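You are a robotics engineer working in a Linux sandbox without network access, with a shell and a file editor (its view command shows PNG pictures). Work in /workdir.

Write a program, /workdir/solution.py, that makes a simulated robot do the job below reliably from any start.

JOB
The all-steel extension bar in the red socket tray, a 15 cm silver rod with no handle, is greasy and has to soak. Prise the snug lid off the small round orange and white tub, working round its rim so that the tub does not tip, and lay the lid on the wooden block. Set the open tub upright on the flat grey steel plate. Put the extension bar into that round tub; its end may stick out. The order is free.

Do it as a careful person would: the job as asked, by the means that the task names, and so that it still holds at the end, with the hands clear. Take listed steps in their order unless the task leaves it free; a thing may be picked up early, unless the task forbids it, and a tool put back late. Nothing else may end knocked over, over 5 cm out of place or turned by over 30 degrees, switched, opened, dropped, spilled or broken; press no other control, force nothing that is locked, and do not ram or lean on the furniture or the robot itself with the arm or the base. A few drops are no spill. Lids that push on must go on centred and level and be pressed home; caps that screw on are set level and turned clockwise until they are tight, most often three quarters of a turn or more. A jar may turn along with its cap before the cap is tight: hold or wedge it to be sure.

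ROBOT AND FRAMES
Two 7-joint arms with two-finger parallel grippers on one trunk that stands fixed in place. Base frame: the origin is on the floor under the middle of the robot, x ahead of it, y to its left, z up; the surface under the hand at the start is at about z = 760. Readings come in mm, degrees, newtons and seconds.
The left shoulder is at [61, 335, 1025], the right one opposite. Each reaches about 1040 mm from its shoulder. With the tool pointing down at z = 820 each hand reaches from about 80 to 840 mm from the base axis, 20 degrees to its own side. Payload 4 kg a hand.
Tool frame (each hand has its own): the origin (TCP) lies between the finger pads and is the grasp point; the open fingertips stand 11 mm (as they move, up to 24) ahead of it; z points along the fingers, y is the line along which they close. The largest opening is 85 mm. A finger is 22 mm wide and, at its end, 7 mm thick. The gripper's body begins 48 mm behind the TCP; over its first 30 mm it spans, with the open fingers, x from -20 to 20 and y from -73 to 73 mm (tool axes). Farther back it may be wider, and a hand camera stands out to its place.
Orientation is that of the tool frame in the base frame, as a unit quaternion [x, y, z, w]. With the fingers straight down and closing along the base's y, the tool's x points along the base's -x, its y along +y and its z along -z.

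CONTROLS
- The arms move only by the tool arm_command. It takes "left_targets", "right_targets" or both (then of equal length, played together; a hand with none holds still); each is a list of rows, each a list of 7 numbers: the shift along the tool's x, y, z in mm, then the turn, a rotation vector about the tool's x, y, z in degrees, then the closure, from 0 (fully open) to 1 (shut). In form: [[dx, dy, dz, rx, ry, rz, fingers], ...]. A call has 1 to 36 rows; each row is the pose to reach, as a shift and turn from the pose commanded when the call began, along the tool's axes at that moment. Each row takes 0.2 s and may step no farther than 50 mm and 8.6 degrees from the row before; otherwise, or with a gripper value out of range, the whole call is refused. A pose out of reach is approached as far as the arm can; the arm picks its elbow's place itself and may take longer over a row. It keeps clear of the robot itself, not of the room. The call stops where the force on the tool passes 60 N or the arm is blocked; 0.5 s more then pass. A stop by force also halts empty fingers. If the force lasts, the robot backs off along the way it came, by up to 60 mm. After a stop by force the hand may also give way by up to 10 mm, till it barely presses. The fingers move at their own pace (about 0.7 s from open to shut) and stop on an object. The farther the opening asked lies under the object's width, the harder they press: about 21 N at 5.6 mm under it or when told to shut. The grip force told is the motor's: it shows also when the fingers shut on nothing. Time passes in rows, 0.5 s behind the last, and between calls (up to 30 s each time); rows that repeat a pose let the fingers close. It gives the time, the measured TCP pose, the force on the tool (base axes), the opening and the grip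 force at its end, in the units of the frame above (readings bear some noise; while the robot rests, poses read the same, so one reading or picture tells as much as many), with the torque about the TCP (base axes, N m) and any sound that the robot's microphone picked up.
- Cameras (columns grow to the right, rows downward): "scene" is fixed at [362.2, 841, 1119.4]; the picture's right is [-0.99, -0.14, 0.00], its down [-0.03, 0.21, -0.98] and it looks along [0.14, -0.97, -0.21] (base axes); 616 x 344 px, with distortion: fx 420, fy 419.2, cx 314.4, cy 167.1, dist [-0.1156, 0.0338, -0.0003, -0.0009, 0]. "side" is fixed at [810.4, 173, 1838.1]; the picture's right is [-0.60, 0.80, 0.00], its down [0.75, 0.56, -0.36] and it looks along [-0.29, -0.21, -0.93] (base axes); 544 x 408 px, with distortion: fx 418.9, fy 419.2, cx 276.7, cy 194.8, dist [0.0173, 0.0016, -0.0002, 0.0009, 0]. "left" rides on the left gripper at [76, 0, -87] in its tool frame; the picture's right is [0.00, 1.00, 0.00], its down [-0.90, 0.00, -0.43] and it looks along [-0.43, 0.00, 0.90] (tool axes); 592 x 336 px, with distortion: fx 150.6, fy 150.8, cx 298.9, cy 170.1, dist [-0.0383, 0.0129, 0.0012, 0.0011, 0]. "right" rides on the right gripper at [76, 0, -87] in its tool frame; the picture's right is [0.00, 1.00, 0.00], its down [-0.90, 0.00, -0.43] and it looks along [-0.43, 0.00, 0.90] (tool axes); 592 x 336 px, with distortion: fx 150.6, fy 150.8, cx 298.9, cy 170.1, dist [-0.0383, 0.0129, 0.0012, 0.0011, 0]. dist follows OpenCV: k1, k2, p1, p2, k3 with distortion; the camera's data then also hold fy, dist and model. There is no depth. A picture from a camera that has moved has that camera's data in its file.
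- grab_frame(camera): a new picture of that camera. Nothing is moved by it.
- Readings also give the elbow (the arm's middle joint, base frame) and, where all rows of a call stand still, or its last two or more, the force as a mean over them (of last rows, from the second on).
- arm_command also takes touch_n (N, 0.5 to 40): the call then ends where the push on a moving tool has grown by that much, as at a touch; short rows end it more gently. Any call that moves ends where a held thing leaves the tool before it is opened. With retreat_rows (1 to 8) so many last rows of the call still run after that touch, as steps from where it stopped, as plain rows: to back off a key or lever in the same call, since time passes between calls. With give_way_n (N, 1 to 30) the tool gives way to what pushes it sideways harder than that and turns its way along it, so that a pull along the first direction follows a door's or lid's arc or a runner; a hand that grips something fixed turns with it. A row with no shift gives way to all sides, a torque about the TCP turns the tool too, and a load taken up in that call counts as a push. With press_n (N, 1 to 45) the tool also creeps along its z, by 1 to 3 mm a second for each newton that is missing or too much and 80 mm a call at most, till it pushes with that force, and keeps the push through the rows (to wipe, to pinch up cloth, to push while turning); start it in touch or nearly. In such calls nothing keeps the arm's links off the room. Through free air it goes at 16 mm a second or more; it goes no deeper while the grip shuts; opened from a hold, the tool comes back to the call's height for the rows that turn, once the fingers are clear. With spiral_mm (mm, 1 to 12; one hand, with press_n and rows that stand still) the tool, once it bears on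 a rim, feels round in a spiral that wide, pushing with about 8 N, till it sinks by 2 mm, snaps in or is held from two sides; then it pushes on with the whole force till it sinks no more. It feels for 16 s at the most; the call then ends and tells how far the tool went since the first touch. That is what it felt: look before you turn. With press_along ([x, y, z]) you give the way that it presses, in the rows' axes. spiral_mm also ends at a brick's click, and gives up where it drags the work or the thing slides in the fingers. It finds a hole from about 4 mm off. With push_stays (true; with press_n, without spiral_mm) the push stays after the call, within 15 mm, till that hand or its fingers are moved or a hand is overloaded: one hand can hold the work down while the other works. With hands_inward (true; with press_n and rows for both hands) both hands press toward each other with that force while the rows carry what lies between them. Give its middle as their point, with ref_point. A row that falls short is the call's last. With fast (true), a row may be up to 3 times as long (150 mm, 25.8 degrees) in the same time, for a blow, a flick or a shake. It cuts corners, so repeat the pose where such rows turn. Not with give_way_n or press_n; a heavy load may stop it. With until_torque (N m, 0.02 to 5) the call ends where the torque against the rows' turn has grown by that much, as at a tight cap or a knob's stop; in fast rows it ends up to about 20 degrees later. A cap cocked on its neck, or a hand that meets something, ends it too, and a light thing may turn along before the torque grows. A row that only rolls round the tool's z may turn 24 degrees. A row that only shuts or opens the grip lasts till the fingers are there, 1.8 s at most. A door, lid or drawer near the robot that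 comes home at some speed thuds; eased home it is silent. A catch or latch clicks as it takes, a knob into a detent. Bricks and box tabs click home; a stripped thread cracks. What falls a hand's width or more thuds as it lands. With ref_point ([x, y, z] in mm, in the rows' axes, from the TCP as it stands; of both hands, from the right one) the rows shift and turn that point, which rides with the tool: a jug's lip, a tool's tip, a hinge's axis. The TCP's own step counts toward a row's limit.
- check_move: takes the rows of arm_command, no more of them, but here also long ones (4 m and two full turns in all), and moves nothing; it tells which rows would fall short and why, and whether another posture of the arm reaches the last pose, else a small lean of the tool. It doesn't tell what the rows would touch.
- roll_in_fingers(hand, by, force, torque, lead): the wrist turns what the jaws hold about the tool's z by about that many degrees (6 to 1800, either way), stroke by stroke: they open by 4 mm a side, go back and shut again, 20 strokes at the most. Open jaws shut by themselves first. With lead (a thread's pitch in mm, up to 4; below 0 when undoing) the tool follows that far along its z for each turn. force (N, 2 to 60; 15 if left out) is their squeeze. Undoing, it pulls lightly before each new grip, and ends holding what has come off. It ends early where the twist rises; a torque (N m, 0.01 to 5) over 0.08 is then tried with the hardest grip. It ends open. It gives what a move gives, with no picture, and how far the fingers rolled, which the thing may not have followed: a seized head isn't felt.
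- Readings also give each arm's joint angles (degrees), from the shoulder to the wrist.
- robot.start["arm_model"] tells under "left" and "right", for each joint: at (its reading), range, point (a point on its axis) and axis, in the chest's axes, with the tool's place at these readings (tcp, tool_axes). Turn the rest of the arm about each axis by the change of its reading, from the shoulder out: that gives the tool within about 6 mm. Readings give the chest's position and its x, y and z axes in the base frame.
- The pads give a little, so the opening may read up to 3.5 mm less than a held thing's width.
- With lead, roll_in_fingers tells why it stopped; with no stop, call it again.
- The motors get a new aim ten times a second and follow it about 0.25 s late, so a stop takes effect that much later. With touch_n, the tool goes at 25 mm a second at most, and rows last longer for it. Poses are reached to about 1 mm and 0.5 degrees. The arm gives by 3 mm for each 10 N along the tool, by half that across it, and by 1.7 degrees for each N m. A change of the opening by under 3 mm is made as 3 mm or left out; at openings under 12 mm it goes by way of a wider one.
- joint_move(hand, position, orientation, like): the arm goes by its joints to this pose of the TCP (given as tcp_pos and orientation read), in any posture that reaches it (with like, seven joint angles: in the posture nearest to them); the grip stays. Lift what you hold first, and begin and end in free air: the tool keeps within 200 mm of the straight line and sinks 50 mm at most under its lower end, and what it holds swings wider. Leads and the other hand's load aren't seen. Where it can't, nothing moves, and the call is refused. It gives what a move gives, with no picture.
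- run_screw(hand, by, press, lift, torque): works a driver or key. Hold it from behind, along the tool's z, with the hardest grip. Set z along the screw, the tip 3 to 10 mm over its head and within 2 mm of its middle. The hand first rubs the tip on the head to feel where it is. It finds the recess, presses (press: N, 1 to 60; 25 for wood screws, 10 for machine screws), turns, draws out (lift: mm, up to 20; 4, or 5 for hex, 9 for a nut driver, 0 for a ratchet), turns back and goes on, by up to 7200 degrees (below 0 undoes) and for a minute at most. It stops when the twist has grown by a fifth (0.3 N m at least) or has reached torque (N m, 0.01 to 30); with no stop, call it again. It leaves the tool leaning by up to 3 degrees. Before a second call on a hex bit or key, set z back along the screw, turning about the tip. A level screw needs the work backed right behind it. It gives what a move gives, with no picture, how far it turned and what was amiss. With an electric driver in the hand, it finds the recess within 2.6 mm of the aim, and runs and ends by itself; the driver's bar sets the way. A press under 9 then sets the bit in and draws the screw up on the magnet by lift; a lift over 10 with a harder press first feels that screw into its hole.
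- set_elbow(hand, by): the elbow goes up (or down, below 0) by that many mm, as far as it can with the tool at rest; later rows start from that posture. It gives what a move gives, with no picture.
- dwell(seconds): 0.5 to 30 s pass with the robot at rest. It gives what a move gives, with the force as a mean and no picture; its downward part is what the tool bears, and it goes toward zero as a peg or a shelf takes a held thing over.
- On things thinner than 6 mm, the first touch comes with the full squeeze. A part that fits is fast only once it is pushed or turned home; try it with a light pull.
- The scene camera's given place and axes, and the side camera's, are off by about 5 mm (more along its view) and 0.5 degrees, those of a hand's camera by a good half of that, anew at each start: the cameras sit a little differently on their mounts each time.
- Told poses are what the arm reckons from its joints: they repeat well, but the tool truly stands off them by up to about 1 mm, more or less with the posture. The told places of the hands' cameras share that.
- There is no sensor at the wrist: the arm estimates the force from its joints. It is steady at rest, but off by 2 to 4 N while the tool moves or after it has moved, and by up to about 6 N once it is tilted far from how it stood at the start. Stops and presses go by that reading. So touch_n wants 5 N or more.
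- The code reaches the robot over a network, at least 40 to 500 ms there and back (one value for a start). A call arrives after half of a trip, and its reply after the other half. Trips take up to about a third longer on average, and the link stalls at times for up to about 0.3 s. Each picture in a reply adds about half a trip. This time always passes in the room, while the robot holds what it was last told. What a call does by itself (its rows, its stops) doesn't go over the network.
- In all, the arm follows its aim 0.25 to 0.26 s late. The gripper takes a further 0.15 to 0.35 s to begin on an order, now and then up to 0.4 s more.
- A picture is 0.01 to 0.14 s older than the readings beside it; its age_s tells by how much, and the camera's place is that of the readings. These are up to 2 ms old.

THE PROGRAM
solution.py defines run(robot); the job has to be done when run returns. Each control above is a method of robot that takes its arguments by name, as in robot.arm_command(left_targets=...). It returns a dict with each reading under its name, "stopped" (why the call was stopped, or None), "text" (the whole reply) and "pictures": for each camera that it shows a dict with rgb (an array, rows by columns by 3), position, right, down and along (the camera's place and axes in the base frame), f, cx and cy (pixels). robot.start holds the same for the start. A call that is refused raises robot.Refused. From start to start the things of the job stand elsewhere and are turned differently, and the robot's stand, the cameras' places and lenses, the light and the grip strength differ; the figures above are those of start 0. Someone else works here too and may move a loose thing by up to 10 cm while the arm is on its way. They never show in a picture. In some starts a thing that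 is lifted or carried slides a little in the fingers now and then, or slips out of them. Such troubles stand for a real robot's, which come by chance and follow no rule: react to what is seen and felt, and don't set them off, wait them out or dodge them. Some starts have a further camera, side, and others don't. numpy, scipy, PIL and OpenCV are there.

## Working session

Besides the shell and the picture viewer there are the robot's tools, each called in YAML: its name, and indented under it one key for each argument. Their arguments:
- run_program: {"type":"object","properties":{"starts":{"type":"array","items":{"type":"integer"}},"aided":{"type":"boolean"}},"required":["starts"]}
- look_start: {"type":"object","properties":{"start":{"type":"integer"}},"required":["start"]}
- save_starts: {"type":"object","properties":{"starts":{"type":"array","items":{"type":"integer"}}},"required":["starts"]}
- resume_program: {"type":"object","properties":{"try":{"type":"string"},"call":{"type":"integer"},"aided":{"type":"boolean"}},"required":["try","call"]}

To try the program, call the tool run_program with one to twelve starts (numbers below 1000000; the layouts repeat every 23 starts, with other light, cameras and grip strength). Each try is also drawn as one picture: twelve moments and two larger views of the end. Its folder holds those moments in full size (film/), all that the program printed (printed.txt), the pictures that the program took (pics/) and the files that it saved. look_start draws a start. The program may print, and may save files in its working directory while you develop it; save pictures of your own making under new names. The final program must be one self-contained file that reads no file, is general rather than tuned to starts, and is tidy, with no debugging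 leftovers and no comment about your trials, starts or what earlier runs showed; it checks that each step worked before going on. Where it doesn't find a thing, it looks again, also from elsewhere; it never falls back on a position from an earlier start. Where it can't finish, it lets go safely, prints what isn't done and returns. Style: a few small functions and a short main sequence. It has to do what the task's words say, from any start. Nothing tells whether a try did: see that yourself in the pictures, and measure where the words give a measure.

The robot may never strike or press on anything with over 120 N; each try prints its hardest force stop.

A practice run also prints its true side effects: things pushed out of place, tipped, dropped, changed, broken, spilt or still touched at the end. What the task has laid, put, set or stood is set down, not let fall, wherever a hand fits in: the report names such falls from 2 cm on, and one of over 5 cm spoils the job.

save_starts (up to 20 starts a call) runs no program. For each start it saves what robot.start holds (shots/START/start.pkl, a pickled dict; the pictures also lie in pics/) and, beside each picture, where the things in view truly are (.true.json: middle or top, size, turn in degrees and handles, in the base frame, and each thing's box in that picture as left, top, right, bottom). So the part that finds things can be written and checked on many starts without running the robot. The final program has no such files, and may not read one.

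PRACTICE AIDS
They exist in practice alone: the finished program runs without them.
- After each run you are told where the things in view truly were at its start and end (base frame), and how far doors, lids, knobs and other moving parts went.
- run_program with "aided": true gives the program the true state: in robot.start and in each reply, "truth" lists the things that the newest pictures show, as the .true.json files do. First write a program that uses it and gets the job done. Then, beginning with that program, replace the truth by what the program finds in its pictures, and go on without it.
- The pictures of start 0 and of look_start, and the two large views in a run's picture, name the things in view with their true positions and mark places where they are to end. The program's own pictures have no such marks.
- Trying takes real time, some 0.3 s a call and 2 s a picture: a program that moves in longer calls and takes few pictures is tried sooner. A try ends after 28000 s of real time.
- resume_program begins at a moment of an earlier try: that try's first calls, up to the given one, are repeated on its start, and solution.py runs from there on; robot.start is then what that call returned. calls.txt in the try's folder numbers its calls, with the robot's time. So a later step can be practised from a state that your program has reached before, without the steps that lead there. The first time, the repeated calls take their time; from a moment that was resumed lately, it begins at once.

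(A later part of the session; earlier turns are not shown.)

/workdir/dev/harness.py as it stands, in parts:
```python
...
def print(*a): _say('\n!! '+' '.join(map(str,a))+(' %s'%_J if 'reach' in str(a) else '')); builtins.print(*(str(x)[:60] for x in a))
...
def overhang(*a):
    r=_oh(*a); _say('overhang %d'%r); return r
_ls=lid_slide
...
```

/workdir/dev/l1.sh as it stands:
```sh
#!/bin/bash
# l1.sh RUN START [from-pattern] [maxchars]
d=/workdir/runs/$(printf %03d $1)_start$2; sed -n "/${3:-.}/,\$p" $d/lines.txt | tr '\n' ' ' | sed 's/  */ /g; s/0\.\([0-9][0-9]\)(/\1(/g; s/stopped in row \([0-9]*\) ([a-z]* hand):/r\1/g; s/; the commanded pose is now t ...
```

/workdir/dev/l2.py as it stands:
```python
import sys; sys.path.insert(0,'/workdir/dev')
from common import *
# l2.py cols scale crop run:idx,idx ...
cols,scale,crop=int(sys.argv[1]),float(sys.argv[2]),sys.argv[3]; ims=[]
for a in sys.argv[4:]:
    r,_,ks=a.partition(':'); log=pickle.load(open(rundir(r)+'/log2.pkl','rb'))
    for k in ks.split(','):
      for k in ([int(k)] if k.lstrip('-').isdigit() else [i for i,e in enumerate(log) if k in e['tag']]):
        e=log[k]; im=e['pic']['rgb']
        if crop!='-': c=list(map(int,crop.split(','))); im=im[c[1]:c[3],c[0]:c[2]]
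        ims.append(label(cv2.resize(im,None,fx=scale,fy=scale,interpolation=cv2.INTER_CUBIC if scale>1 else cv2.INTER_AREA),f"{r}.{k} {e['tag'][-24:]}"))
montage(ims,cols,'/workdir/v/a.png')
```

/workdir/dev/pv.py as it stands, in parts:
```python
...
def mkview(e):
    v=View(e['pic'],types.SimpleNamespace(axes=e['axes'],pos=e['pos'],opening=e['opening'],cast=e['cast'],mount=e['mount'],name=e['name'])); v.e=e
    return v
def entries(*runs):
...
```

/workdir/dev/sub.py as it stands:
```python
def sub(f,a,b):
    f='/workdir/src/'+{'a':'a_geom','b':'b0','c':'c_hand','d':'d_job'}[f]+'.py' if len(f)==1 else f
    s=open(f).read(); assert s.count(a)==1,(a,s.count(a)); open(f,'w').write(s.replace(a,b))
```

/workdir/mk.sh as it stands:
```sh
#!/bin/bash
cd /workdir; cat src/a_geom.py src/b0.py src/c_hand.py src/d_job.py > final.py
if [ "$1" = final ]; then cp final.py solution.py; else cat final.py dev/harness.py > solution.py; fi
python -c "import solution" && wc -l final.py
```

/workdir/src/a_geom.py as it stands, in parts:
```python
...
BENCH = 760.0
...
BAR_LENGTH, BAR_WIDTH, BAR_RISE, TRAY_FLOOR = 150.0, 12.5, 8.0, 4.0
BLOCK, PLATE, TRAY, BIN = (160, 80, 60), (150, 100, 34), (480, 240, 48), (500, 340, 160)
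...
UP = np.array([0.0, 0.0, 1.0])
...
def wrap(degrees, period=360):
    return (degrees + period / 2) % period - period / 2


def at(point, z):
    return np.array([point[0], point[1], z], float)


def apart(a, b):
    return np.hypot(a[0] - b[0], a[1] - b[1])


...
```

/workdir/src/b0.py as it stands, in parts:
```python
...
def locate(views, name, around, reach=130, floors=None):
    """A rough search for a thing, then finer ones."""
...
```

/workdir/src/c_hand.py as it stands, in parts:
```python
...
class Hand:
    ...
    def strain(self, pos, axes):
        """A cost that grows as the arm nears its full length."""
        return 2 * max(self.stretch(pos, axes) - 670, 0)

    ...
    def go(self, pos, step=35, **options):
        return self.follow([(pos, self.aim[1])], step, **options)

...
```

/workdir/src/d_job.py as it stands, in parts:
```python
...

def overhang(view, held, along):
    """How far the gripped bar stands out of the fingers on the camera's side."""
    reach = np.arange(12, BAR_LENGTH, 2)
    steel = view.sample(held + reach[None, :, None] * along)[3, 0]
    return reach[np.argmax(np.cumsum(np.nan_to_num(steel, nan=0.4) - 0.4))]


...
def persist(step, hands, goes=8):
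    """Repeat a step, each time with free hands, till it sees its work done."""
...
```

run_program:
  starts: [0,2,6,13,16,18,19,21]
  aided: true

```text
start 0: the program ran to its end; ended at 330 s after 197 calls; force stops 0; side effects: none; picture: runs/032_start0/film.png
truly, at the start (base frame, mm): lid middle [497.0, 119.0, 848.0], turned -132.0 degrees; oak bench block middle [675.0, 235.0, 790.0], turned 32.0 degrees; hand cleaner tub middle [497.0, 119.0, 805.0], turned -132.0 degrees; surface plate middle [360.0, -59.0, 777.0], turned -104.0 degrees; extension bar middle [749.0, -226.0, 773.0], turned 135.0 degrees
truly, at the end (base frame, mm): lid middle [674.0, 237.0, 825.0], turned -54.0 degrees; oak bench block middle [675.0, 235.0, 790.0], turned 32.0 degrees; hand cleaner tub middle [361.0, -60.0, 839.0], turned -132.0 degrees; surface plate middle [360.0, -59.0, 777.0], turned -104.0 degrees; extension bar middle [346.0, -34.0, 863.0], turned 120.0 degrees
Setback: the bar was missed
Setback: dropped on purpose
Done.

start 2: the program ran to its end; ended at 322 s after 195 calls; force stops 0; side effects: none; picture: runs/032_start2/film.png
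truly, at the start (base frame, mm): lid middle [304.0, -48.0, 848.0], turned 106.0 degrees; oak bench block middle [320.0, 288.0, 790.0], turned 28.0 degrees; hand cleaner tub middle [304.0, -48.0, 805.0], turned 106.0 degrees; surface plate middle [333.0, -267.0, 777.0], turned -86.0 degrees; extension bar middle [790.0, -130.0, 773.0], turned -180.0 degrees; castor wheel middle [610.0, 220.0, 816.0], turned 89.0 degrees; drive socket middle [640.0, -153.0, 786.0], turned 90.0 degrees; grey tub middle [760.0, 220.0, 840.0], turned 90.0 degrees
truly, at the end (base frame, mm): lid middle [321.0, 291.0, 825.0], turned 88.0 degrees; oak bench block middle [320.0, 288.0, 790.0], turned 28.0 degrees; hand cleaner tub middle [330.0, -267.0, 839.0], turned 105.0 degrees; surface plate middle [333.0, -267.0, 777.0], turned -86.0 degrees; extension bar middle [315.0, -244.0, 864.0], turned 122.0 degrees
Setback: the fingers met something
Setback: dropped on purpose
Done.

start 6: the program ran to its end; ended at 367 s after 181 calls; force stops 0; side effects: none; picture: runs/032_start6/film.png
truly, at the start (base frame, mm): lid middle [520.0, 147.0, 848.0], turned 62.0 degrees; oak bench block middle [682.0, 254.0, 790.0], turned -23.0 degrees; hand cleaner tub middle [520.0, 147.0, 805.0], turned 62.0 degrees; surface plate middle [359.0, 52.0, 777.0], turned -134.0 degrees; extension bar middle [785.0, -191.0, 773.0], turned 135.0 degrees; drive socket middle [663.0, -101.0, 786.0], turned 45.0 degrees; drive socket middle [658.0, -148.0, 786.0], turned 45.0 degrees; drive socket middle [654.0, -195.0, 786.0], turned 45.0 degrees; drive socket middle [726.0, -165.0, 785.0], turned 45.0 degrees; drive socket middle [722.0, -212.0, 785.0], turned 45.0 degrees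; drive socket middle [718.0, -258.0, 784.0], turned 45.0 degrees
truly, at the end (base frame, mm): lid middle [680.0, 256.0, 825.0], turned 82.0 degrees; oak bench block middle [682.0, 254.0, 790.0], turned -23.0 degrees; hand cleaner tub middle [361.0, 51.0, 839.0], turned 61.0 degrees; surface plate middle [359.0, 52.0, 777.0], turned -134.0 degrees; extension bar middle [352.0, 58.0, 856.0], turned -58.0 degrees
Setback: dropped on purpose
Done.

start 13: the program ran to its end; ended at 392 s after 194 calls; force stops 0; side effects: none; picture: runs/032_start13/film.png
truly, at the start (base frame, mm): lid middle [501.0, 117.0, 848.0], turned 166.0 degrees; oak bench block middle [641.0, 249.0, 790.0], turned 8.0 degrees; hand cleaner tub middle [501.0, 117.0, 805.0], turned 166.0 degrees; surface plate middle [419.0, -18.0, 777.0], turned -33.0 degrees; extension bar middle [749.0, -226.0, 773.0], turned 135.0 degrees; drive socket middle [627.0, -137.0, 786.0], turned 45.0 degrees; drive socket middle [623.0, -183.0, 786.0], turned 45.0 degrees; drive socket middle [619.0, -230.0, 786.0], turned 45.0 degrees; drive socket middle [691.0, -200.0, 785.0], turned 45.0 degrees; drive socket middle [687.0, -247.0, 785.0], turned 45.0 degrees; drive socket middle [682.0, -294.0, 784.0], turned 45.0 degrees; socket tray middle [735.0, -212.0, 782.0], turned 45.0 degrees
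truly, at the end (base frame, mm): lid middle [640.0, 254.0, 825.0], turned -145.0 degrees; oak bench block middle [641.0, 249.0, 790.0], turned 8.0 degrees; hand cleaner tub middle [420.0, -20.0, 839.0], turned 167.0 degrees; surface plate middle [419.0, -18.0, 777.0], turned -33.0 degrees; extension bar middle [403.0, 2.0, 862.0], turned 123.0 degrees
Setback: the fingers met something
Setback: dropped on purpose
Done.

start 16: the program ran to its end; ended at 303 s after 179 calls; force stops 0; side effects: none; picture: runs/032_start16/film.png
truly, at the start (base frame, mm): lid middle [584.0, 202.0, 848.0], turned -164.0 degrees; oak bench block middle [791.0, 453.0, 790.0], turned -34.0 degrees; hand cleaner tub middle [584.0, 202.0, 805.0], turned -164.0 degrees; surface plate middle [409.0, 36.0, 777.0], turned -14.0 degrees; extension bar middle [785.0, -191.0, 773.0], turned 135.0 degrees; drive socket middle [663.0, -101.0, 786.0], turned 45.0 degrees; drive socket middle [658.0, -148.0, 786.0], turned 45.0 degrees; drive socket middle [654.0, -195.0, 786.0], turned 45.0 degrees
truly, at the end (base frame, mm): lid middle [788.0, 453.0, 825.0], turned -113.0 degrees; oak bench block middle [791.0, 453.0, 790.0], turned -34.0 degrees; hand cleaner tub middle [409.0, 35.0, 839.0], turned -164.0 degrees; surface plate middle [409.0, 36.0, 777.0], turned -14.0 degrees; extension bar middle [404.0, 45.0, 854.0], turned -57.0 degrees
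Setback: dropped on purpose
Done.

start 18: the program ran to its end; ended at 709 s after 551 calls; force stops 0; side effects: none; picture: runs/032_start18/film.png
truly, at the start (base frame, mm): lid middle [316.0, -9.0, 848.0], turned 147.0 degrees; oak bench block middle [406.0, 289.0, 790.0], turned -25.0 degrees; hand cleaner tub middle [316.0, -9.0, 805.0], turned 147.0 degrees; surface plate middle [404.0, -296.0, 777.0], turned 88.0 degrees; extension bar middle [790.0, -130.0, 773.0], turned 180.0 degrees; castor wheel middle [610.0, 220.0, 816.0], turned 89.0 degrees; drive socket middle [640.0, -153.0, 786.0], turned 90.0 degrees; grey tub middle [760.0, 220.0, 840.0], turned 90.0 degrees; drive socket middle [670.0, -189.0, 786.0], turned 90.0 degrees; pipe elbow middle [760.0, 220.0, 789.0], turned 91.0 degrees; drive socket middle [700.0, -225.0, 786.0], turned 90.0 degrees
truly, at the end (base frame, mm): lid middle [408.0, 291.0, 825.0], turned -173.0 degrees; oak bench block middle [406.0, 289.0, 790.0], turned -25.0 degrees; hand cleaner tub middle [405.0, -297.0, 839.0], turned 146.0 degrees; surface plate middle [404.0, -296.0, 777.0], turned 88.0 degrees; extension bar middle [695.0, -234.0, 812.0], turned -171.0 degrees
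Setback: the left hand was stopped (stopped in row 4 (left hand): the
Setback: dropped on purpose
Setback: the bar is not to be found
Setback: the bar is not to be found
Setback: the bar is out of sight
Setback: the bar is not to be found
Setback: the bar is not to be found
Setback: the bar is not to be found
Setback: the bar is not to be found
Not done: put the bar into the tub

start 19: the program ran to its end; ended at 349 s after 177 calls; force stops 0; side effects: none; picture: runs/032_start19/film.png
truly, at the start (base frame, mm): lid middle [436.0, 140.0, 848.0], turned -56.0 degrees; oak bench block middle [672.0, 365.0, 790.0], turned -29.0 degrees; hand cleaner tub middle [436.0, 140.0, 805.0], turned -56.0 degrees; surface plate middle [289.0, -23.0, 777.0], turned -3.0 degrees; extension bar middle [714.0, -262.0, 773.0], turned 135.0 degrees; drive socket middle [592.0, -172.0, 786.0], turned 45.0 degrees; drive socket middle [588.0, -219.0, 786.0], turned 45.0 degrees; drive socket middle [583.0, -265.0, 786.0], turned 45.0 degrees; drive socket middle [655.0, -236.0, 785.0], turned 45.0 degrees; drive socket middle [651.0, -282.0, 785.0], turned 45.0 degrees
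truly, at the end (base frame, mm): lid middle [670.0, 367.0, 825.0], turned -6.0 degrees; oak bench block middle [672.0, 365.0, 790.0], turned -29.0 degrees; hand cleaner tub middle [288.0, -26.0, 839.0], turned -58.0 degrees; surface plate middle [289.0, -23.0, 777.0], turned -3.0 degrees; extension bar middle [280.0, -16.0, 857.0], turned 119.0 degrees
Setback: dropped on purpose
Done.

start 21: the program ran to its end; ended at 306 s after 184 calls; force stops 0; side effects: none; picture: runs/032_start21/film.png
truly, at the start (base frame, mm): lid middle [523.0, 179.0, 848.0], turned -113.0 degrees; oak bench block middle [663.0, 319.0, 790.0], turned -39.0 degrees; hand cleaner tub middle [523.0, 179.0, 805.0], turned -113.0 degrees; surface plate middle [451.0, -14.0, 777.0], turned 90.0 degrees; extension bar middle [785.0, -191.0, 773.0], turned 135.0 degrees; drive socket middle [658.0, -148.0, 786.0], turned 45.0 degrees; drive socket middle [663.0, -101.0, 786.0], turned 45.0 degrees; drive socket middle [654.0, -195.0, 786.0], turned 45.0 degrees; drive socket middle [726.0, -165.0, 785.0], turned 45.0 degrees; drive socket middle [722.0, -212.0, 785.0], turned 45.0 degrees; drive socket middle [718.0, -258.0, 784.0], turned 45.0 degrees
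truly, at the end (base frame, mm): lid middle [660.0, 320.0, 825.0], turned -92.0 degrees; oak bench block middle [663.0, 319.0, 790.0], turned -39.0 degrees; hand cleaner tub middle [454.0, -15.0, 839.0], turned -113.0 degrees; surface plate middle [451.0, -14.0, 777.0], turned 90.0 degrees; extension bar middle [447.0, -6.0, 854.0], turned -59.0 degrees
Setback: dropped on purpose
Done.
```

```bash
cd /workdir && for s in 0 2 6 13 16 19 21; do echo "== $s"; sed -n '/^<pick_bar/,$p' runs/032_start$s/lines.txt | tr '\n' ' ' | sed -E 's/<[a-z_]* #[0-9]+ [0-9]+s>//g; s/tub[0-9]+:[^ ]*//g; s/bar[0-9]+:0\.([0-9]+)[^ ]*/b\1/g; s/stopped in row ([0-9]+) \([a-z]* hand\): the force on the tool change/F\1/g; s/\[[-0-9, ]{20,}\]//g; s/overhang/oh/g; s/ +/ /g' | head -c 640; echo; done;  dev/l1.sh 32 18 'dropped on' 500
```

```text
== 0
 b68 b75 fix z772 s0 err[-3 -1 -1] opts96 best17 {bar 813,-269,773 t0} oh 12 !! Setback: the bar was missed b85 b86 b85 b89 fix z772 s0 err[-2 0 -1] opts96 best-46 {bar 814,-268,773 t3} oh 12 {bar 814,-269,839 t6} op 9.6 {bar 603,-162,926 t7} {bar 583,-131,796 t101} !! Setback: dropped on purpose b65 b64 b65 fix z809 s-16 err[-29 -2 13] opts96 best30 oh 64 {bar 584,-131,866 t101} op 10.7 {bar 414,-117,959 t100} {bar 341,-32,973 t99} {bar 341,-32,890 t99} [stop#188 F19] {bar 346,-34,863 t96} !! Done. calls 197 checks 41 
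== 2
 b65 b78 fix z772 s0 err[-4 -2 -1] opts96 best17 {bar 738,-105,773 t6} [stop#128 F9d] !! Setback: the fingers met something {bar 739,-105,773 t11} b85 b84 b85 b85 fix z772 s0 err[-1 -2 -1] opts96 best18 oh 58 {bar 738,-103,843 t9} op 11.2 {bar 529,-198,933 t9} {bar 582,-119,771 t135} [heard thud] {bar 595,-114,773 t39} !! Setback: dropped on purpose b79 b80 b82 b79 fix z772 s0 err[-10 -4 -1] opts82 best18 {bar 598,-113,773 t37} oh 54 {bar 598,-114,845 t37} op 10.8 {bar 388,-329,953 t37} {bar 316,-244,981 t63} {bar 315,-244,864 t63} !! Done. calls 195 checks 44 
== 6
 b59 b75 fix z772 s0 err[-4 0 -1] opts96 best17 oh 58 {bar 786,-191,844 t1} op 11.2 {bar 527,-101,932 t1} {bar 429,-98,767 t27} {bar 429,-99,767 t14} !! Setback: dropped on purpose b62 b70 b70 b67 fix z768 s0 err[-27 2 1] opts96 best17 oh 72 {bar 429,-100,838 t14} op 10.8 {bar 408,4,948 t14} {bar 345,78,977 t52} {bar 346,77,867 t53} [stop#172 F24] {bar 353,59,856 t43} !! Done. calls 181 checks 37 
== 13
 b68 b78 fix z772 s0 err[-2 -1 -1] opts96 best18 {bar 780,-228,773 t1} [stop#130 F9d] !! Setback: the fingers met something b86 b85 b86 b87 fix z772 s0 err[-1 -1 -1] opts96 best29 oh 46 {bar 781,-228,845 t0} op 11.2 {bar 780,-228,895 t1} [short#155 [119. -41. -39.] time_s: 321.5 left_tcp_pos: [429.9, 499.7, 1140.0] left_orientation: [-0.706, 0.708, -0.001, -0.002]] {bar 763,-224,771 t101} !! Setback: dropped on purpose b76 b70 b76 fix z772 s0 err[-1 -3 1] opts96 best17 oh 58 {bar 764,-223,840 t99} op 11.2 {bar 482,-87,948 t99} {bar 403,2,967 t96} {bar 403,2,862 t97} [stop#185 F24] !! Done. calls 194 checks 41 
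== 16
 b59 b75 fix z772 s0 err[-4 0 -1] opts96 best17 {bar 811,-216,773 t0} oh 20 {bar 811,-216,843 t1} op 11.2 {bar 547,-59,933 t1} {bar 664,-59,773 t4} [heard thud] {bar 656,-49,771 t90} !! Setback: dropped on purpose b79 b84 b86 b84 fix z772 s0 err[-1 2 1] opts96 best18 oh 52 {bar 657,-50,837 t90} op 10.8 {bar 477,-31,951 t90} {bar 398,57,972 t89} {bar 397,57,863 t89} [stop#170 F24] {bar 404,45,854 t92} !! Done. calls 179 checks 37 
== 19
 b66 b84 fix z772 s0 err[-2 1 -1] opts96 best18 oh 56 {bar 713,-262,844 t0} op 11.2 {bar 510,-187,934 t0} {bar 490,-180,798 t27} !! Setback: dropped on purpose b80 b77 b79 fix z802 s18 err[-1 1 4] opts96 best62 {bar 490,-181,798 t21} oh 44 {bar 490,-181,869 t21} op 10.8 {bar 378,-120,943 t41} {bar 286,-28,946 t54} {bar 285,-26,865 t57} [stop#169 F18] {bar 280,-16,857 t45} !! Done. calls 177 checks 36 
== 21
 b59 b76 fix z772 s0 err[-2 -1 -1] opts96 best17 oh 56 {bar 786,-190,844 t2} op 11.2 {bar 660,-155,933 t2} {bar 607,-111,796 t124} !! Setback: dropped on purpose b61 b71 b68 b64 b66 fix z816 s-26 err[-27 -2 20] opts79 best-2 oh 60 {bar 607,-111,867 t125} op 10.8 {bar 547,-121,905 t125} {bar 528,-88,943 t125} {bar 446,0,949 t114} {bar 446,1,868 t114} [stop#176 F18] {bar 447,-6,854 t93} !! Done. calls 184 checks 38 
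!! Setback: dropped on purpose <bar_to_tub #157 247s> tub35:95(-1,-1^34) bar37:58(-22,-8) bar38:57(-14,0) bar39:57(-15,-2) bar41:37(70,-75) bar41:45(-307,12) bar42:48(-242,-31) bar43:53(-129,-118) bar44:51(-22,-145) bar46:58(142,161) bar46:38(-312,-10) bar47:49(139,159) bar48:49(140,169) bar49:49(138,158) bar51:33(18,9) bar51:45(-242,-61) bar52:45(-238,-33) bar53:45(-243,-36) bar54:50(-314,13) !! Setback: the bar is not to be found <bar_to_tub #215 310s> tub55:95(-1,-1^34) bar57:57(-21,-8) bar58
```

```bash
cd /workdir/dev && cat > t_bar3.py <<'EOF'
from pv import *
from multiprocessing import Pool
def job(a):
    n,e=a; v=mkview(e); t=e['T']['extension bar']; c=at(t['centre'],BENCH+4)
    fs=[locate([v],'bar',c,floors=[f]) for f in(4,40)]
    return '%s z%d %s'%(n,t['centre'][2],' '.join('%.2f(%d)'%(f.score,apart(f.foot,c)) for f in fs))
E=[(n,e) for n,e in entries(32) if 'fix_bar' in e['tag'] or (e['tag'].endswith('seek/look_at') and n in('032_18.37','32_18.37','32_18.38','32_18.39'))]
E=[(n,e) for n,e in E if e['T']['extension bar']['centre'][2]>780 or n.startswith(('32_6.','32_2.','32_16.'))]
print(' | '.join(Pool(2).map(job,E)))
EOF
python t_bar3.py; cd ..; python dev/l2.py 3 1 90,0,510,300 32_18:39 32_6:36,37
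```

```text
32_0.40 z796 0.64(32) 0.60(3) | 32_0.41 z796 0.65(29) 0.59(6) | 32_16.27 z773 0.59(3) 0.64(24) | 32_16.28 z773 0.75(3) 0.66(13) | 32_16.34 z771 0.85(0) 0.76(23) | 32_16.35 z771 0.84(2) 0.74(19) | 32_18.37 z812 0.58(23) 0.59(31) | 32_18.38 z812 0.57(13) 0.63(2) | 32_18.39 z812 0.57(15) 0.60(30) | 32_18.84 z812 0.55(51) 0.64(19) | 32_18.85 z812 0.61(70) 0.58(13) | 32_19.33 z798 0.78(12) 0.87(11) | 32_19.34 z798 0.78(1) 0.87(11) | 32_2.27 z773 0.65(5) 0.60(30) | 32_2.28 z773 0.78(4) 0.70(24) | 32_2.33 z773 0.85(2) 0.78(22) | 32_2.34 z773 0.85(2) 0.79(17) | 32_2.40 z773 0.82(5) 0.73(13) | 32_2.41 z773 0.79(10) 0.66(8) | 32_21.35 z796 0.66(29) 0.62(1) | 32_21.36 z796 0.66(27) 0.62(1) | 32_6.27 z773 0.59(4) 0.60(24) | 32_6.28 z773 0.75(3) 0.65(13) | 32_6.34 z767 0.69(2) 0.65(17) | 32_6.35 z767 0.67(27) 0.58(7)
```

View /workdir/v/a.png

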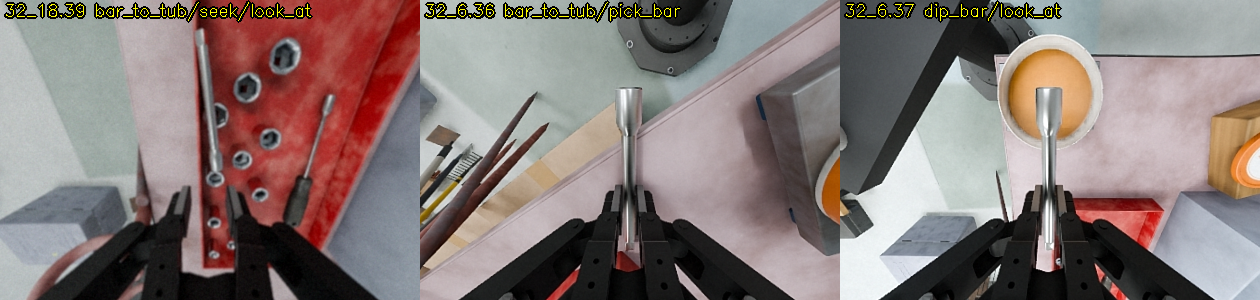

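```bash
cd /workdir && cat > /tmp/e5.py <<'EOF'
import sys; sys.path.insert(0,'dev')
from sub import sub
sub('b','(TRAY_FLOOR,), 3, 60, 0.6)','(TRAY_FLOOR, TRAY[2] - 8), 3, 60, 0.58)')
sub('d','np.linalg.norm(found.foot - guess.foot) < 30','apart(found.foot, guess.foot) < 30')
sub('d','''locate(views, "bar", things["tray"].foot, TRAY[0] / 2)
    return True''','''locate(views, "bar", things["tray"].foot, TRAY[0] / 2, [TRAY_FLOOR])
    return True''')
sub('d','right.go(pos - UP * 12, 5,','right.go(pos - UP * 20, 5,')
sub('d','''            cost = abs(wrap(side + corner / 3 - onward)) + abs(wrap(side - 230)) + max(left.strain(*pose) for pose in ends)
''','''            strain = max(left.strain(*pose) for pose in ends)
            cost = abs(wrap(side + corner / 3 - onward)) + abs(wrap(side - 230)) + strain
''')
sub('d','''    steps = [(survey, "find the things"), (lid_to_block, "lay the lid on the block"),
             (tub_to_plate, "set the tub on the plate"), (bar_to_tub, "put the bar into the tub")]
    while steps and persist(steps[0][0], hands):
        steps.pop(0)
    persist(withdraw, hands)
    print("Not done: " + ", ".join(goal for _, goal in steps) if steps else "Done.")
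''','''    steps = {"the lid on the block": lid_to_block, "the tub on the plate": tub_to_plate,
             "the bar in the tub": bar_to_tub}
    surveyed = persist(survey, hands)
    undone = [goal for goal, step in steps.items() if not (surveyed and persist(step, hands))]
    persist(withdraw, hands)
    print("Not done: " + ", ".join(undone) if undone else "Done.")
''')
EOF
python /tmp/e5.py && ./mk.sh && awk 'length>120 {print FILENAME": "FNR": "length}' src/*.py; cat > dev/sum.sh <<'EOF'
#!/bin/bash
# sum.sh RUN : setbacks and odd events per start
for d in /workdir/runs/$(printf %03d $1)_*; do echo -n "${d##*_start}: "; grep -oE '^!! [^{<]*|slide [0-9]{2}|best-?[3-9][0-9]|\[short#[0-9]+ \[[^]]*\]|\[heard [a-oq-z][^]]*\]|oh [0-3]?[0-9] ' $d/lines.txt | sed -E 's/!! (Setback: )?//; s/the (left|right) hand was stopped \(stopped in row ([0-9]+) \([a-z]* hand\): /\1 r\2 /; s/; the commanded.*//; s/ (lid|tub|bar|plate|block)[0-9]+:.*//; s/the held thing left the tool/slip/' | cut -c1-70 | tr '\n' '|'; echo; done
EOF
chmod +x dev/sum.sh; grep -n "overhang %d" dev/harness.py; sed -i "s/'overhang %d'/'oh %d'/" dev/harness.py; ./mk.sh
```

```text
906 final.py
71:    r=_oh(*a); _say('overhang %d'%r); return r
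906 final.py
```

run_program:
  starts: [104,105,106,107,108,109,110,111,112,113,114,117]
  aided: false

```text
start 104: the program ran to its end; ended at 273 s after 152 calls; force stops 0; side effects: none; picture: runs/033_start104/film.png
truly, at the start (base frame, mm): lid middle [486.0, 100.0, 848.0], turned -39.0 degrees; oak bench block middle [665.0, 241.0, 790.0], turned -11.0 degrees; hand cleaner tub middle [486.0, 100.0, 805.0], turned -39.0 degrees; surface plate middle [376.0, -48.0, 777.0], turned 110.0 degrees; extension bar middle [785.0, -262.0, 773.0], turned 135.0 degrees; drive socket middle [663.0, -172.0, 786.0], turned 45.0 degrees; drive socket middle [658.0, -219.0, 786.0], turned 45.0 degrees; drive socket middle [654.0, -265.0, 786.0], turned 45.0 degrees
truly, at the end (base frame, mm): lid middle [663.0, 245.0, 825.0], turned 0.0 degrees; oak bench block middle [665.0, 241.0, 790.0], turned -11.0 degrees; hand cleaner tub middle [377.0, -49.0, 839.0], turned -36.0 degrees; surface plate middle [376.0, -48.0, 777.0], turned 110.0 degrees; extension bar middle [363.0, -28.0, 862.0], turned 120.0 degrees
Done.

start 105: the program ran to its end; ended at 325 s after 192 calls; force stops 0; side effects: none; picture: runs/033_start105/film.png
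truly, at the start (base frame, mm): lid middle [501.0, 117.0, 848.0], turned 166.0 degrees; oak bench block middle [641.0, 249.0, 790.0], turned 8.0 degrees; hand cleaner tub middle [501.0, 117.0, 805.0], turned 166.0 degrees; surface plate middle [419.0, -18.0, 777.0], turned -33.0 degrees; extension bar middle [749.0, -226.0, 773.0], turned 135.0 degrees; drive socket middle [627.0, -137.0, 786.0], turned 45.0 degrees; drive socket middle [623.0, -183.0, 786.0], turned 45.0 degrees; drive socket middle [619.0, -230.0, 786.0], turned 45.0 degrees; drive socket middle [691.0, -200.0, 785.0], turned 45.0 degrees; drive socket middle [687.0, -247.0, 785.0], turned 45.0 degrees; drive socket middle [682.0, -294.0, 784.0], turned 45.0 degrees
truly, at the end (base frame, mm): lid middle [639.0, 252.0, 825.0], turned -145.0 degrees; oak bench block middle [641.0, 249.0, 790.0], turned 8.0 degrees; hand cleaner tub middle [420.0, -21.0, 839.0], turned 168.0 degrees; surface plate middle [419.0, -18.0, 777.0], turned -33.0 degrees; extension bar middle [408.0, 2.0, 863.0], turned 120.0 degrees
Setback: the right hand was stopped (stopped in row 7 (right hand): t
Setback: the right hand was stopped (stopped in row 5 (right hand): t
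Done.

start 106: the program ran to its end; ended at 1212 s after 695 calls; force stops 0; side effects: none; picture: runs/033_start106/film.png
truly, at the start (base frame, mm): lid middle [644.0, 213.0, 848.0], turned 92.0 degrees; oak bench block middle [788.0, 324.0, 790.0], turned -177.0 degrees; hand cleaner tub middle [644.0, 213.0, 805.0], turned 92.0 degrees; surface plate middle [435.0, -83.0, 777.0], turned -34.0 degrees; extension bar middle [785.0, -262.0, 773.0], turned 135.0 degrees
truly, at the end (base frame, mm): lid middle [644.0, 213.0, 848.0], turned 92.0 degrees; oak bench block middle [788.0, 324.0, 790.0], turned -177.0 degrees; hand cleaner tub middle [644.0, 213.0, 805.0], turned 92.0 degrees; surface plate middle [435.0, -83.0, 777.0], turned -34.0 degrees; extension bar middle [787.0, -258.0, 773.0], turned 133.0 degrees
Setback: the tub has moved
Setback: the tub has moved
Setback: the tub has moved
Setback: the tub has moved
Setback: the tub has moved
Setback: the tub has moved
Setback: the tub has moved
Setback: the tub has moved
Setback: the left hand cannot reach the tub
Setback: the left hand cannot reach the tub
Setback: the left hand cannot reach the tub
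Setback: the left hand cannot reach the tub
Setback: the left hand cannot reach the tub
Setback: the left hand cannot reach the tub
Setback: the left hand cannot reach the tub
Setback: the left hand cannot reach the tub
Setback: the right hand cannot reach a place to look from
Setback: the right hand cannot reach a place to look from
Setback: the right hand cannot reach a place to look from
Setback: the right hand cannot reach a place to look from
Setback: the right hand cannot reach a place to look from
Setback: the right hand cannot reach a place to look from
Setback: the right hand cannot reach a place to look from
Setback: the right hand cannot reach a place to look from
Not done: the lid on the block, the tub on the plate, the ba

start 107: the program ran to its end; ended at 244 s after 147 calls; force stops 0; side effects: none; picture: runs/033_start107/film.png
truly, at the start (base frame, mm): lid middle [521.0, 98.0, 848.0], turned -124.0 degrees; oak bench block middle [691.0, 392.0, 790.0], turned -36.0 degrees; hand cleaner tub middle [521.0, 98.0, 805.0], turned -124.0 degrees; surface plate middle [385.0, -54.0, 777.0], turned 78.0 degrees; extension bar middle [749.0, -226.0, 773.0], turned 135.0 degrees; drive socket middle [627.0, -137.0, 786.0], turned 45.0 degrees; drive socket middle [623.0, -183.0, 786.0], turned 45.0 degrees
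truly, at the end (base frame, mm): lid middle [689.0, 395.0, 825.0], turned -74.0 degrees; oak bench block middle [691.0, 392.0, 790.0], turned -36.0 degrees; hand cleaner tub middle [383.0, -53.0, 839.0], turned -124.0 degrees; surface plate middle [385.0, -54.0, 777.0], turned 78.0 degrees; extension bar middle [371.0, -33.0, 861.0], turned 120.0 degrees
Done.

start 108: the program ran to its end; ended at 291 s after 170 calls; force stops 0; side effects: none; picture: runs/033_start108/film.png
truly, at the start (base frame, mm): lid middle [584.0, 202.0, 848.0], turned -164.0 degrees; oak bench block middle [791.0, 453.0, 790.0], turned -34.0 degrees; hand cleaner tub middle [584.0, 202.0, 805.0], turned -164.0 degrees; surface plate middle [409.0, 36.0, 777.0], turned -14.0 degrees; extension bar middle [785.0, -191.0, 773.0], turned 135.0 degrees
truly, at the end (base frame, mm): lid middle [792.0, 450.0, 825.0], turned -112.0 degrees; oak bench block middle [791.0, 453.0, 790.0], turned -34.0 degrees; hand cleaner tub middle [410.0, 34.0, 839.0], turned -161.0 degrees; surface plate middle [409.0, 36.0, 777.0], turned -14.0 degrees; extension bar middle [394.0, 58.0, 865.0], turned 119.0 degrees
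Setback: the left hand was stopped (stopped in row 8 (left hand): the
Done.

start 109: the program ran to its end; ended at 269 s after 150 calls; force stops 0; side effects: none; picture: runs/033_start109/film.png
truly, at the start (base frame, mm): lid middle [537.0, 151.0, 848.0], turned -40.0 degrees; oak bench block middle [757.0, 407.0, 790.0], turned -90.0 degrees; hand cleaner tub middle [537.0, 151.0, 805.0], turned -40.0 degrees; surface plate middle [358.0, -18.0, 777.0], turned 123.0 degrees; extension bar middle [749.0, -226.0, 773.0], turned 135.0 degrees; drive socket middle [627.0, -137.0, 786.0], turned 45.0 degrees; drive socket middle [623.0, -183.0, 786.0], turned 45.0 degrees; drive socket middle [619.0, -230.0, 786.0], turned 45.0 degrees; drive socket middle [691.0, -200.0, 785.0], turned 45.0 degrees; drive socket middle [687.0, -247.0, 785.0], turned 45.0 degrees
truly, at the end (base frame, mm): lid middle [757.0, 409.0, 825.0], turned -3.0 degrees; oak bench block middle [757.0, 407.0, 790.0], turned -90.0 degrees; hand cleaner tub middle [358.0, -17.0, 839.0], turned -41.0 degrees; surface plate middle [359.0, -18.0, 777.0], turned 123.0 degrees; extension bar middle [345.0, 0.0, 861.0], turned 120.0 degrees
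Done.

start 110: the program ran to its end; ended at 335 s after 172 calls; force stops 0; side effects: none; picture: runs/033_start110/film.png
truly, at the start (base frame, mm): lid middle [316.0, -9.0, 848.0], turned 147.0 degrees; oak bench block middle [406.0, 289.0, 790.0], turned -25.0 degrees; hand cleaner tub middle [316.0, -9.0, 805.0], turned 147.0 degrees; surface plate middle [404.0, -296.0, 777.0], turned 88.0 degrees; extension bar middle [790.0, -130.0, 773.0], turned -180.0 degrees; castor wheel middle [610.0, 220.0, 816.0], turned 89.0 degrees; drive socket middle [640.0, -153.0, 786.0], turned 90.0 degrees; drive socket middle [670.0, -189.0, 786.0], turned 90.0 degrees; drive socket middle [700.0, -225.0, 786.0], turned 90.0 degrees; grey tub middle [760.0, 220.0, 840.0], turned 90.0 degrees; drive socket middle [730.0, -153.0, 785.0], turned 90.0 degrees; pipe elbow middle [760.0, 220.0, 789.0], turned 91.0 degrees
truly, at the end (base frame, mm): lid middle [406.0, 293.0, 825.0], turned -173.0 degrees; oak bench block middle [406.0, 289.0, 790.0], turned -25.0 degrees; hand cleaner tub middle [405.0, -295.0, 839.0], turned 144.0 degrees; surface plate middle [404.0, -296.0, 777.0], turned 88.0 degrees; extension bar middle [413.0, -305.0, 857.0], turned 131.0 degrees
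Setback: the right hand was stopped (stopped in row 5 (right hand): t
Done.

start 111: the program ran to its end; ended at 283 s after 151 calls; force stops 0; side effects: none; picture: runs/033_start111/film.png
truly, at the start (base frame, mm): lid middle [436.0, 140.0, 848.0], turned -56.0 degrees; oak bench block middle [672.0, 365.0, 790.0], turned -29.0 degrees; hand cleaner tub middle [436.0, 140.0, 805.0], turned -56.0 degrees; surface plate middle [289.0, -23.0, 777.0], turned -3.0 degrees; extension bar middle [714.0, -262.0, 773.0], turned 135.0 degrees; drive socket middle [592.0, -172.0, 786.0], turned 45.0 degrees; drive socket middle [588.0, -219.0, 786.0], turned 45.0 degrees
truly, at the end (base frame, mm): lid middle [669.0, 365.0, 825.0], turned -6.0 degrees; oak bench block middle [672.0, 365.0, 790.0], turned -29.0 degrees; hand cleaner tub middle [289.0, -24.0, 839.0], turned -56.0 degrees; surface plate middle [289.0, -23.0, 777.0], turned -3.0 degrees; extension bar middle [275.0, -2.0, 863.0], turned 120.0 degrees
Done.

start 112: the program ran to its end; ended at 261 s after 152 calls; force stops 0; side effects: none; picture: runs/033_start112/film.png
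truly, at the start (base frame, mm): lid middle [513.0, 77.0, 848.0], turned 166.0 degrees; oak bench block middle [763.0, 375.0, 790.0], turned -48.0 degrees; hand cleaner tub middle [513.0, 77.0, 805.0], turned 166.0 degrees; surface plate middle [321.0, -48.0, 777.0], turned -47.0 degrees; extension bar middle [750.0, -297.0, 773.0], turned 135.0 degrees; drive socket middle [627.0, -207.0, 786.0], turned 45.0 degrees; drive socket middle [623.0, -254.0, 786.0], turned 45.0 degrees; drive socket middle [619.0, -301.0, 786.0], turned 45.0 degrees; drive socket middle [691.0, -271.0, 785.0], turned 45.0 degrees
truly, at the end (base frame, mm): lid middle [762.0, 376.0, 825.0], turned -145.0 degrees; oak bench block middle [763.0, 375.0, 790.0], turned -48.0 degrees; hand cleaner tub middle [319.0, -48.0, 839.0], turned 163.0 degrees; surface plate middle [321.0, -48.0, 777.0], turned -47.0 degrees; extension bar middle [306.0, -25.0, 863.0], turned 118.0 degrees
Done.

start 113: the program ran to its end; ended at 294 s after 163 calls; force stops 0; side effects: none; picture: runs/033_start113/film.png
truly, at the start (base frame, mm): lid middle [523.0, 179.0, 848.0], turned -113.0 degrees; oak bench block middle [663.0, 319.0, 790.0], turned -39.0 degrees; hand cleaner tub middle [523.0, 179.0, 805.0], turned -113.0 degrees; surface plate middle [451.0, -14.0, 777.0], turned 90.0 degrees; extension bar middle [785.0, -191.0, 773.0], turned 135.0 degrees; drive socket middle [663.0, -101.0, 786.0], turned 45.0 degrees; drive socket middle [658.0, -148.0, 786.0], turned 45.0 degrees; drive socket middle [654.0, -195.0, 786.0], turned 45.0 degrees; drive socket middle [726.0, -165.0, 785.0], turned 45.0 degrees; drive socket middle [722.0, -212.0, 785.0], turned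 45.0 degrees
truly, at the end (base frame, mm): lid middle [662.0, 322.0, 825.0], turned -92.0 degrees; oak bench block middle [663.0, 319.0, 790.0], turned -39.0 degrees; hand cleaner tub middle [453.0, -15.0, 839.0], turned -109.0 degrees; surface plate middle [451.0, -14.0, 777.0], turned 90.0 degrees; extension bar middle [435.0, 6.0, 864.0], turned 118.0 degrees
Done.

start 114: the program ran to its end; ended at 270 s after 149 calls; force stops 0; side effects: none; picture: runs/033_start114/film.png
truly, at the start (base frame, mm): lid middle [546.0, 202.0, 848.0], turned -46.0 degrees; oak bench block middle [817.0, 313.0, 790.0], turned 149.0 degrees; hand cleaner tub middle [546.0, 202.0, 805.0], turned -46.0 degrees; surface plate middle [352.0, -78.0, 777.0], turned -14.0 degrees; extension bar middle [749.0, -297.0, 773.0], turned 135.0 degrees; drive socket middle [627.0, -207.0, 786.0], turned 45.0 degrees; drive socket middle [623.0, -254.0, 786.0], turned 45.0 degrees; drive socket middle [619.0, -301.0, 786.0], turned 45.0 degrees; drive socket middle [691.0, -271.0, 785.0], turned 45.0 degrees
truly, at the end (base frame, mm): lid middle [815.0, 311.0, 825.0], turned 6.0 degrees; oak bench block middle [817.0, 313.0, 790.0], turned 149.0 degrees; hand cleaner tub middle [352.0, -80.0, 839.0], turned -44.0 degrees; surface plate middle [352.0, -78.0, 777.0], turned -14.0 degrees; extension bar middle [340.0, -59.0, 862.0], turned 119.0 degrees
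Done.

start 117: the program ran to its end; ended at 282 s after 151 calls; force stops 0; side effects: none; picture: runs/033_start117/film.png
truly, at the start (base frame, mm): lid middle [304.0, -48.0, 848.0], turned 106.0 degrees; oak bench block middle [320.0, 288.0, 790.0], turned 28.0 degrees; hand cleaner tub middle [304.0, -48.0, 805.0], turned 106.0 degrees; surface plate middle [333.0, -267.0, 777.0], turned -86.0 degrees; extension bar middle [790.0, -130.0, 773.0], turned -180.0 degrees; castor wheel middle [610.0, 220.0, 816.0], turned 89.0 degrees; grey tub middle [760.0, 220.0, 840.0], turned 90.0 degrees
truly, at the end (base frame, mm): lid middle [320.0, 290.0, 825.0], turned 87.0 degrees; oak bench block middle [320.0, 288.0, 790.0], turned 28.0 degrees; hand cleaner tub middle [330.0, -266.0, 839.0], turned 104.0 degrees; surface plate middle [333.0, -267.0, 777.0], turned -86.0 degrees; extension bar middle [316.0, -246.0, 862.0], turned 120.0 degrees
Done.
```

```bash
cd /workdir && dev/sum.sh 33 | cut -c1-300; dev/l1.sh 33 106 . 1100; echo; dev/l1.sh 33 106 '^<tub_to_plate' 600; dev/l1.sh 33 106 '^<bar_to_tub' 700;  dev/l1.sh 31 14 . 700; python dev/l2.py 2 1 - 33_106:12,11 31_14:12,11
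```

```text
104: Done. calls 152 checks 32|
105: right r7 slip|right r5 slip|Done. calls 192 checks 40|
106: the tub has moved|the tub has moved|the tub has moved|the tub has moved|the tub has moved|the tub has moved|the tub has moved|the tub has moved |the left hand cannot reach the tub |the left hand cannot reach the tub |the left hand cannot reach the tub |the left hand cannot reach the tub |the le
107: Done. calls 147 checks 31|
108: left r8 slip|Done. calls 170 checks 36|
109: Done. calls 150 checks 31|
110: right r5 slip|best-30|Done. calls 172 checks 38|
111: Done. calls 151 checks 31|
112: Done. calls 152 checks 33|
113: Done. calls 163 checks 35|
114: Done. calls 149 checks 31|
117: Done. calls 151 checks 34|
lid3:53(@634,209^83) block3:72(@788,321) plate3:57(@431,-89) tray3:82(@761,-245) bin3:71(@1011,8) lid5:57(@636,208^83) bar5:61(@781,-269) lid6:92(@638,211^83) <calibrate #19 50s> lid7:80(@645,210^83) lid8:82(@642,208^83) lid9:91(@638,211^83) lid10:93(@641,209^83) lid11:91(@644,211^83) lid12:91(@644,214^83) block13:93(@785,323) <flank #46 90s> lid14:88(@642,208^83) lid14:88(@642,208^83) !! Setback: the tub has moved lid15:94(@641,212^83) <calibrate #63 122s> lid16:87(@642,213^83) lid17:88(@642,213^83) lid18:90(@641,212^83) lid19:93(@641,212^83) lid20:90(@642,212^83) lid21:92(@641,212^83) block22:93(@786,324) <flank #90 171s> lid23:87(@643,208^83) lid23:87(@643,208^83) !! Setback: the tub has moved lid24:94(@641,212^83) <calibrate #107 201s> lid25:86(@641,212^83) lid26:88(@641,213^83) lid27:90(@641,213^83) lid28:93(@641,212^83) lid29:90(@641,212^83) lid30:92(@641,212^83) block31:93(@785,323) <flank #134 252s> lid32:87(@642,208^83) lid32:87(@642,208^83) !! Setback: the tub has moved lid33:94(@641,212^83) <calibrate #151 282s> lid34:84(@642,213^83) lid35:87(@641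,212^83) lid36:90(@642,213

<tub_to_plate #365 669s> tub78:71(@733,310^0) tub79:57(@750,322^0) plate80:81(@431,-84) <grip_wall #379 694s> !! Setback: the left hand cannot reach the tub {'left': [-23, 12, 1, 74, 0, 92, 115], 'right': [-26, 12, -1, 74, 0, 92, 114]} <tub_to_plate #382 700s> tub81:57(@749,322^0) plate82:81(@431,-84) <grip_wall #391 717s> !! Setback: the left hand cannot reach the tub {'left': [-25, 12, 0, 74, 0, 92, 114], 'right': [-26, 12, -1, 74, 0, 92, 114]} <tub_to_plate #394 722s> tub83:57(@749,322^0) plate84:81(@431,-84) <grip_wall #404 741s> !! Setback: the left hand cannot reach the tub {'left': [-25
<bar_to_tub #469 859s> tub95:61(@742,316^0) bar97:76(@786,-263) <pick_bar #479 878s> bar98:63(@786,-262) bar99:78(@785,-262) fix z772 s0 opts96 best18 oh 58 op 10.6 [5, 74, -10, 8, 10, 96, 128] <dip_bar #492 897s> !! Setback: the right hand cannot reach a place to look from {'left': [-26, 12, -1, 74, 0, 92, 114], 'right': [5, 74, -10, 8, 10, 96, 128]} <bar_to_tub #497 905s> [short#498 [ 84. 63. -163.] time_s: 907.1 left_tcp_pos: [429.9, 499.6, 1139.8] left_orientation: [0.707, -0.707, 0.0, 0.0] left_] tub101:62(@739,314^0) bar103:80(@785,-261) <pick_bar #507 924s> bar104:64(@785,-261) bar105:79(@785,-261) fix z772 s0 opts96 best18 oh 58 op 10.6 [6, 72, 1, 13, -1, 93, 128] <dip_bar #520 943s>
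lid3:61(@656,217^60) block3:75(@788,326) plate3:69(@432,-88) tray3:83(@766,-244) bin3:73(@1014,11) bar3:66(@787,-267) lid4:87(@639,215^83) <calibrate #11 23s> lid5:71(@644,214^83) lid6:72(@640,213^83) lid7:90(@639,215^83) lid8:93(@640,210^83) lid9:90(@645,207^83) lid10:93(@649,210^83) block11:92(@789,323) <flank #38 68s> lid12:88(@645,212^83) side 110 [-47, 66, -29, 90, -52, 59, 51] room[-60, 70] <prise #50 92s> [heard pop] lid13:74(@644,215^83) <pinch_lid #69 127s> op 8.8 [-42, 60, -33, 92, -56, 54, 46] <lay_lid #76 147s> block14:92(@787,324) slide 0 block15:81(@789,325) lid16:80(@786,321^60) <tub_to_plate #87 169s> tub17:93(@643,212^0) plate18:81(@434,-84) <grip_wall #94 178s> tub19:89(@64
```

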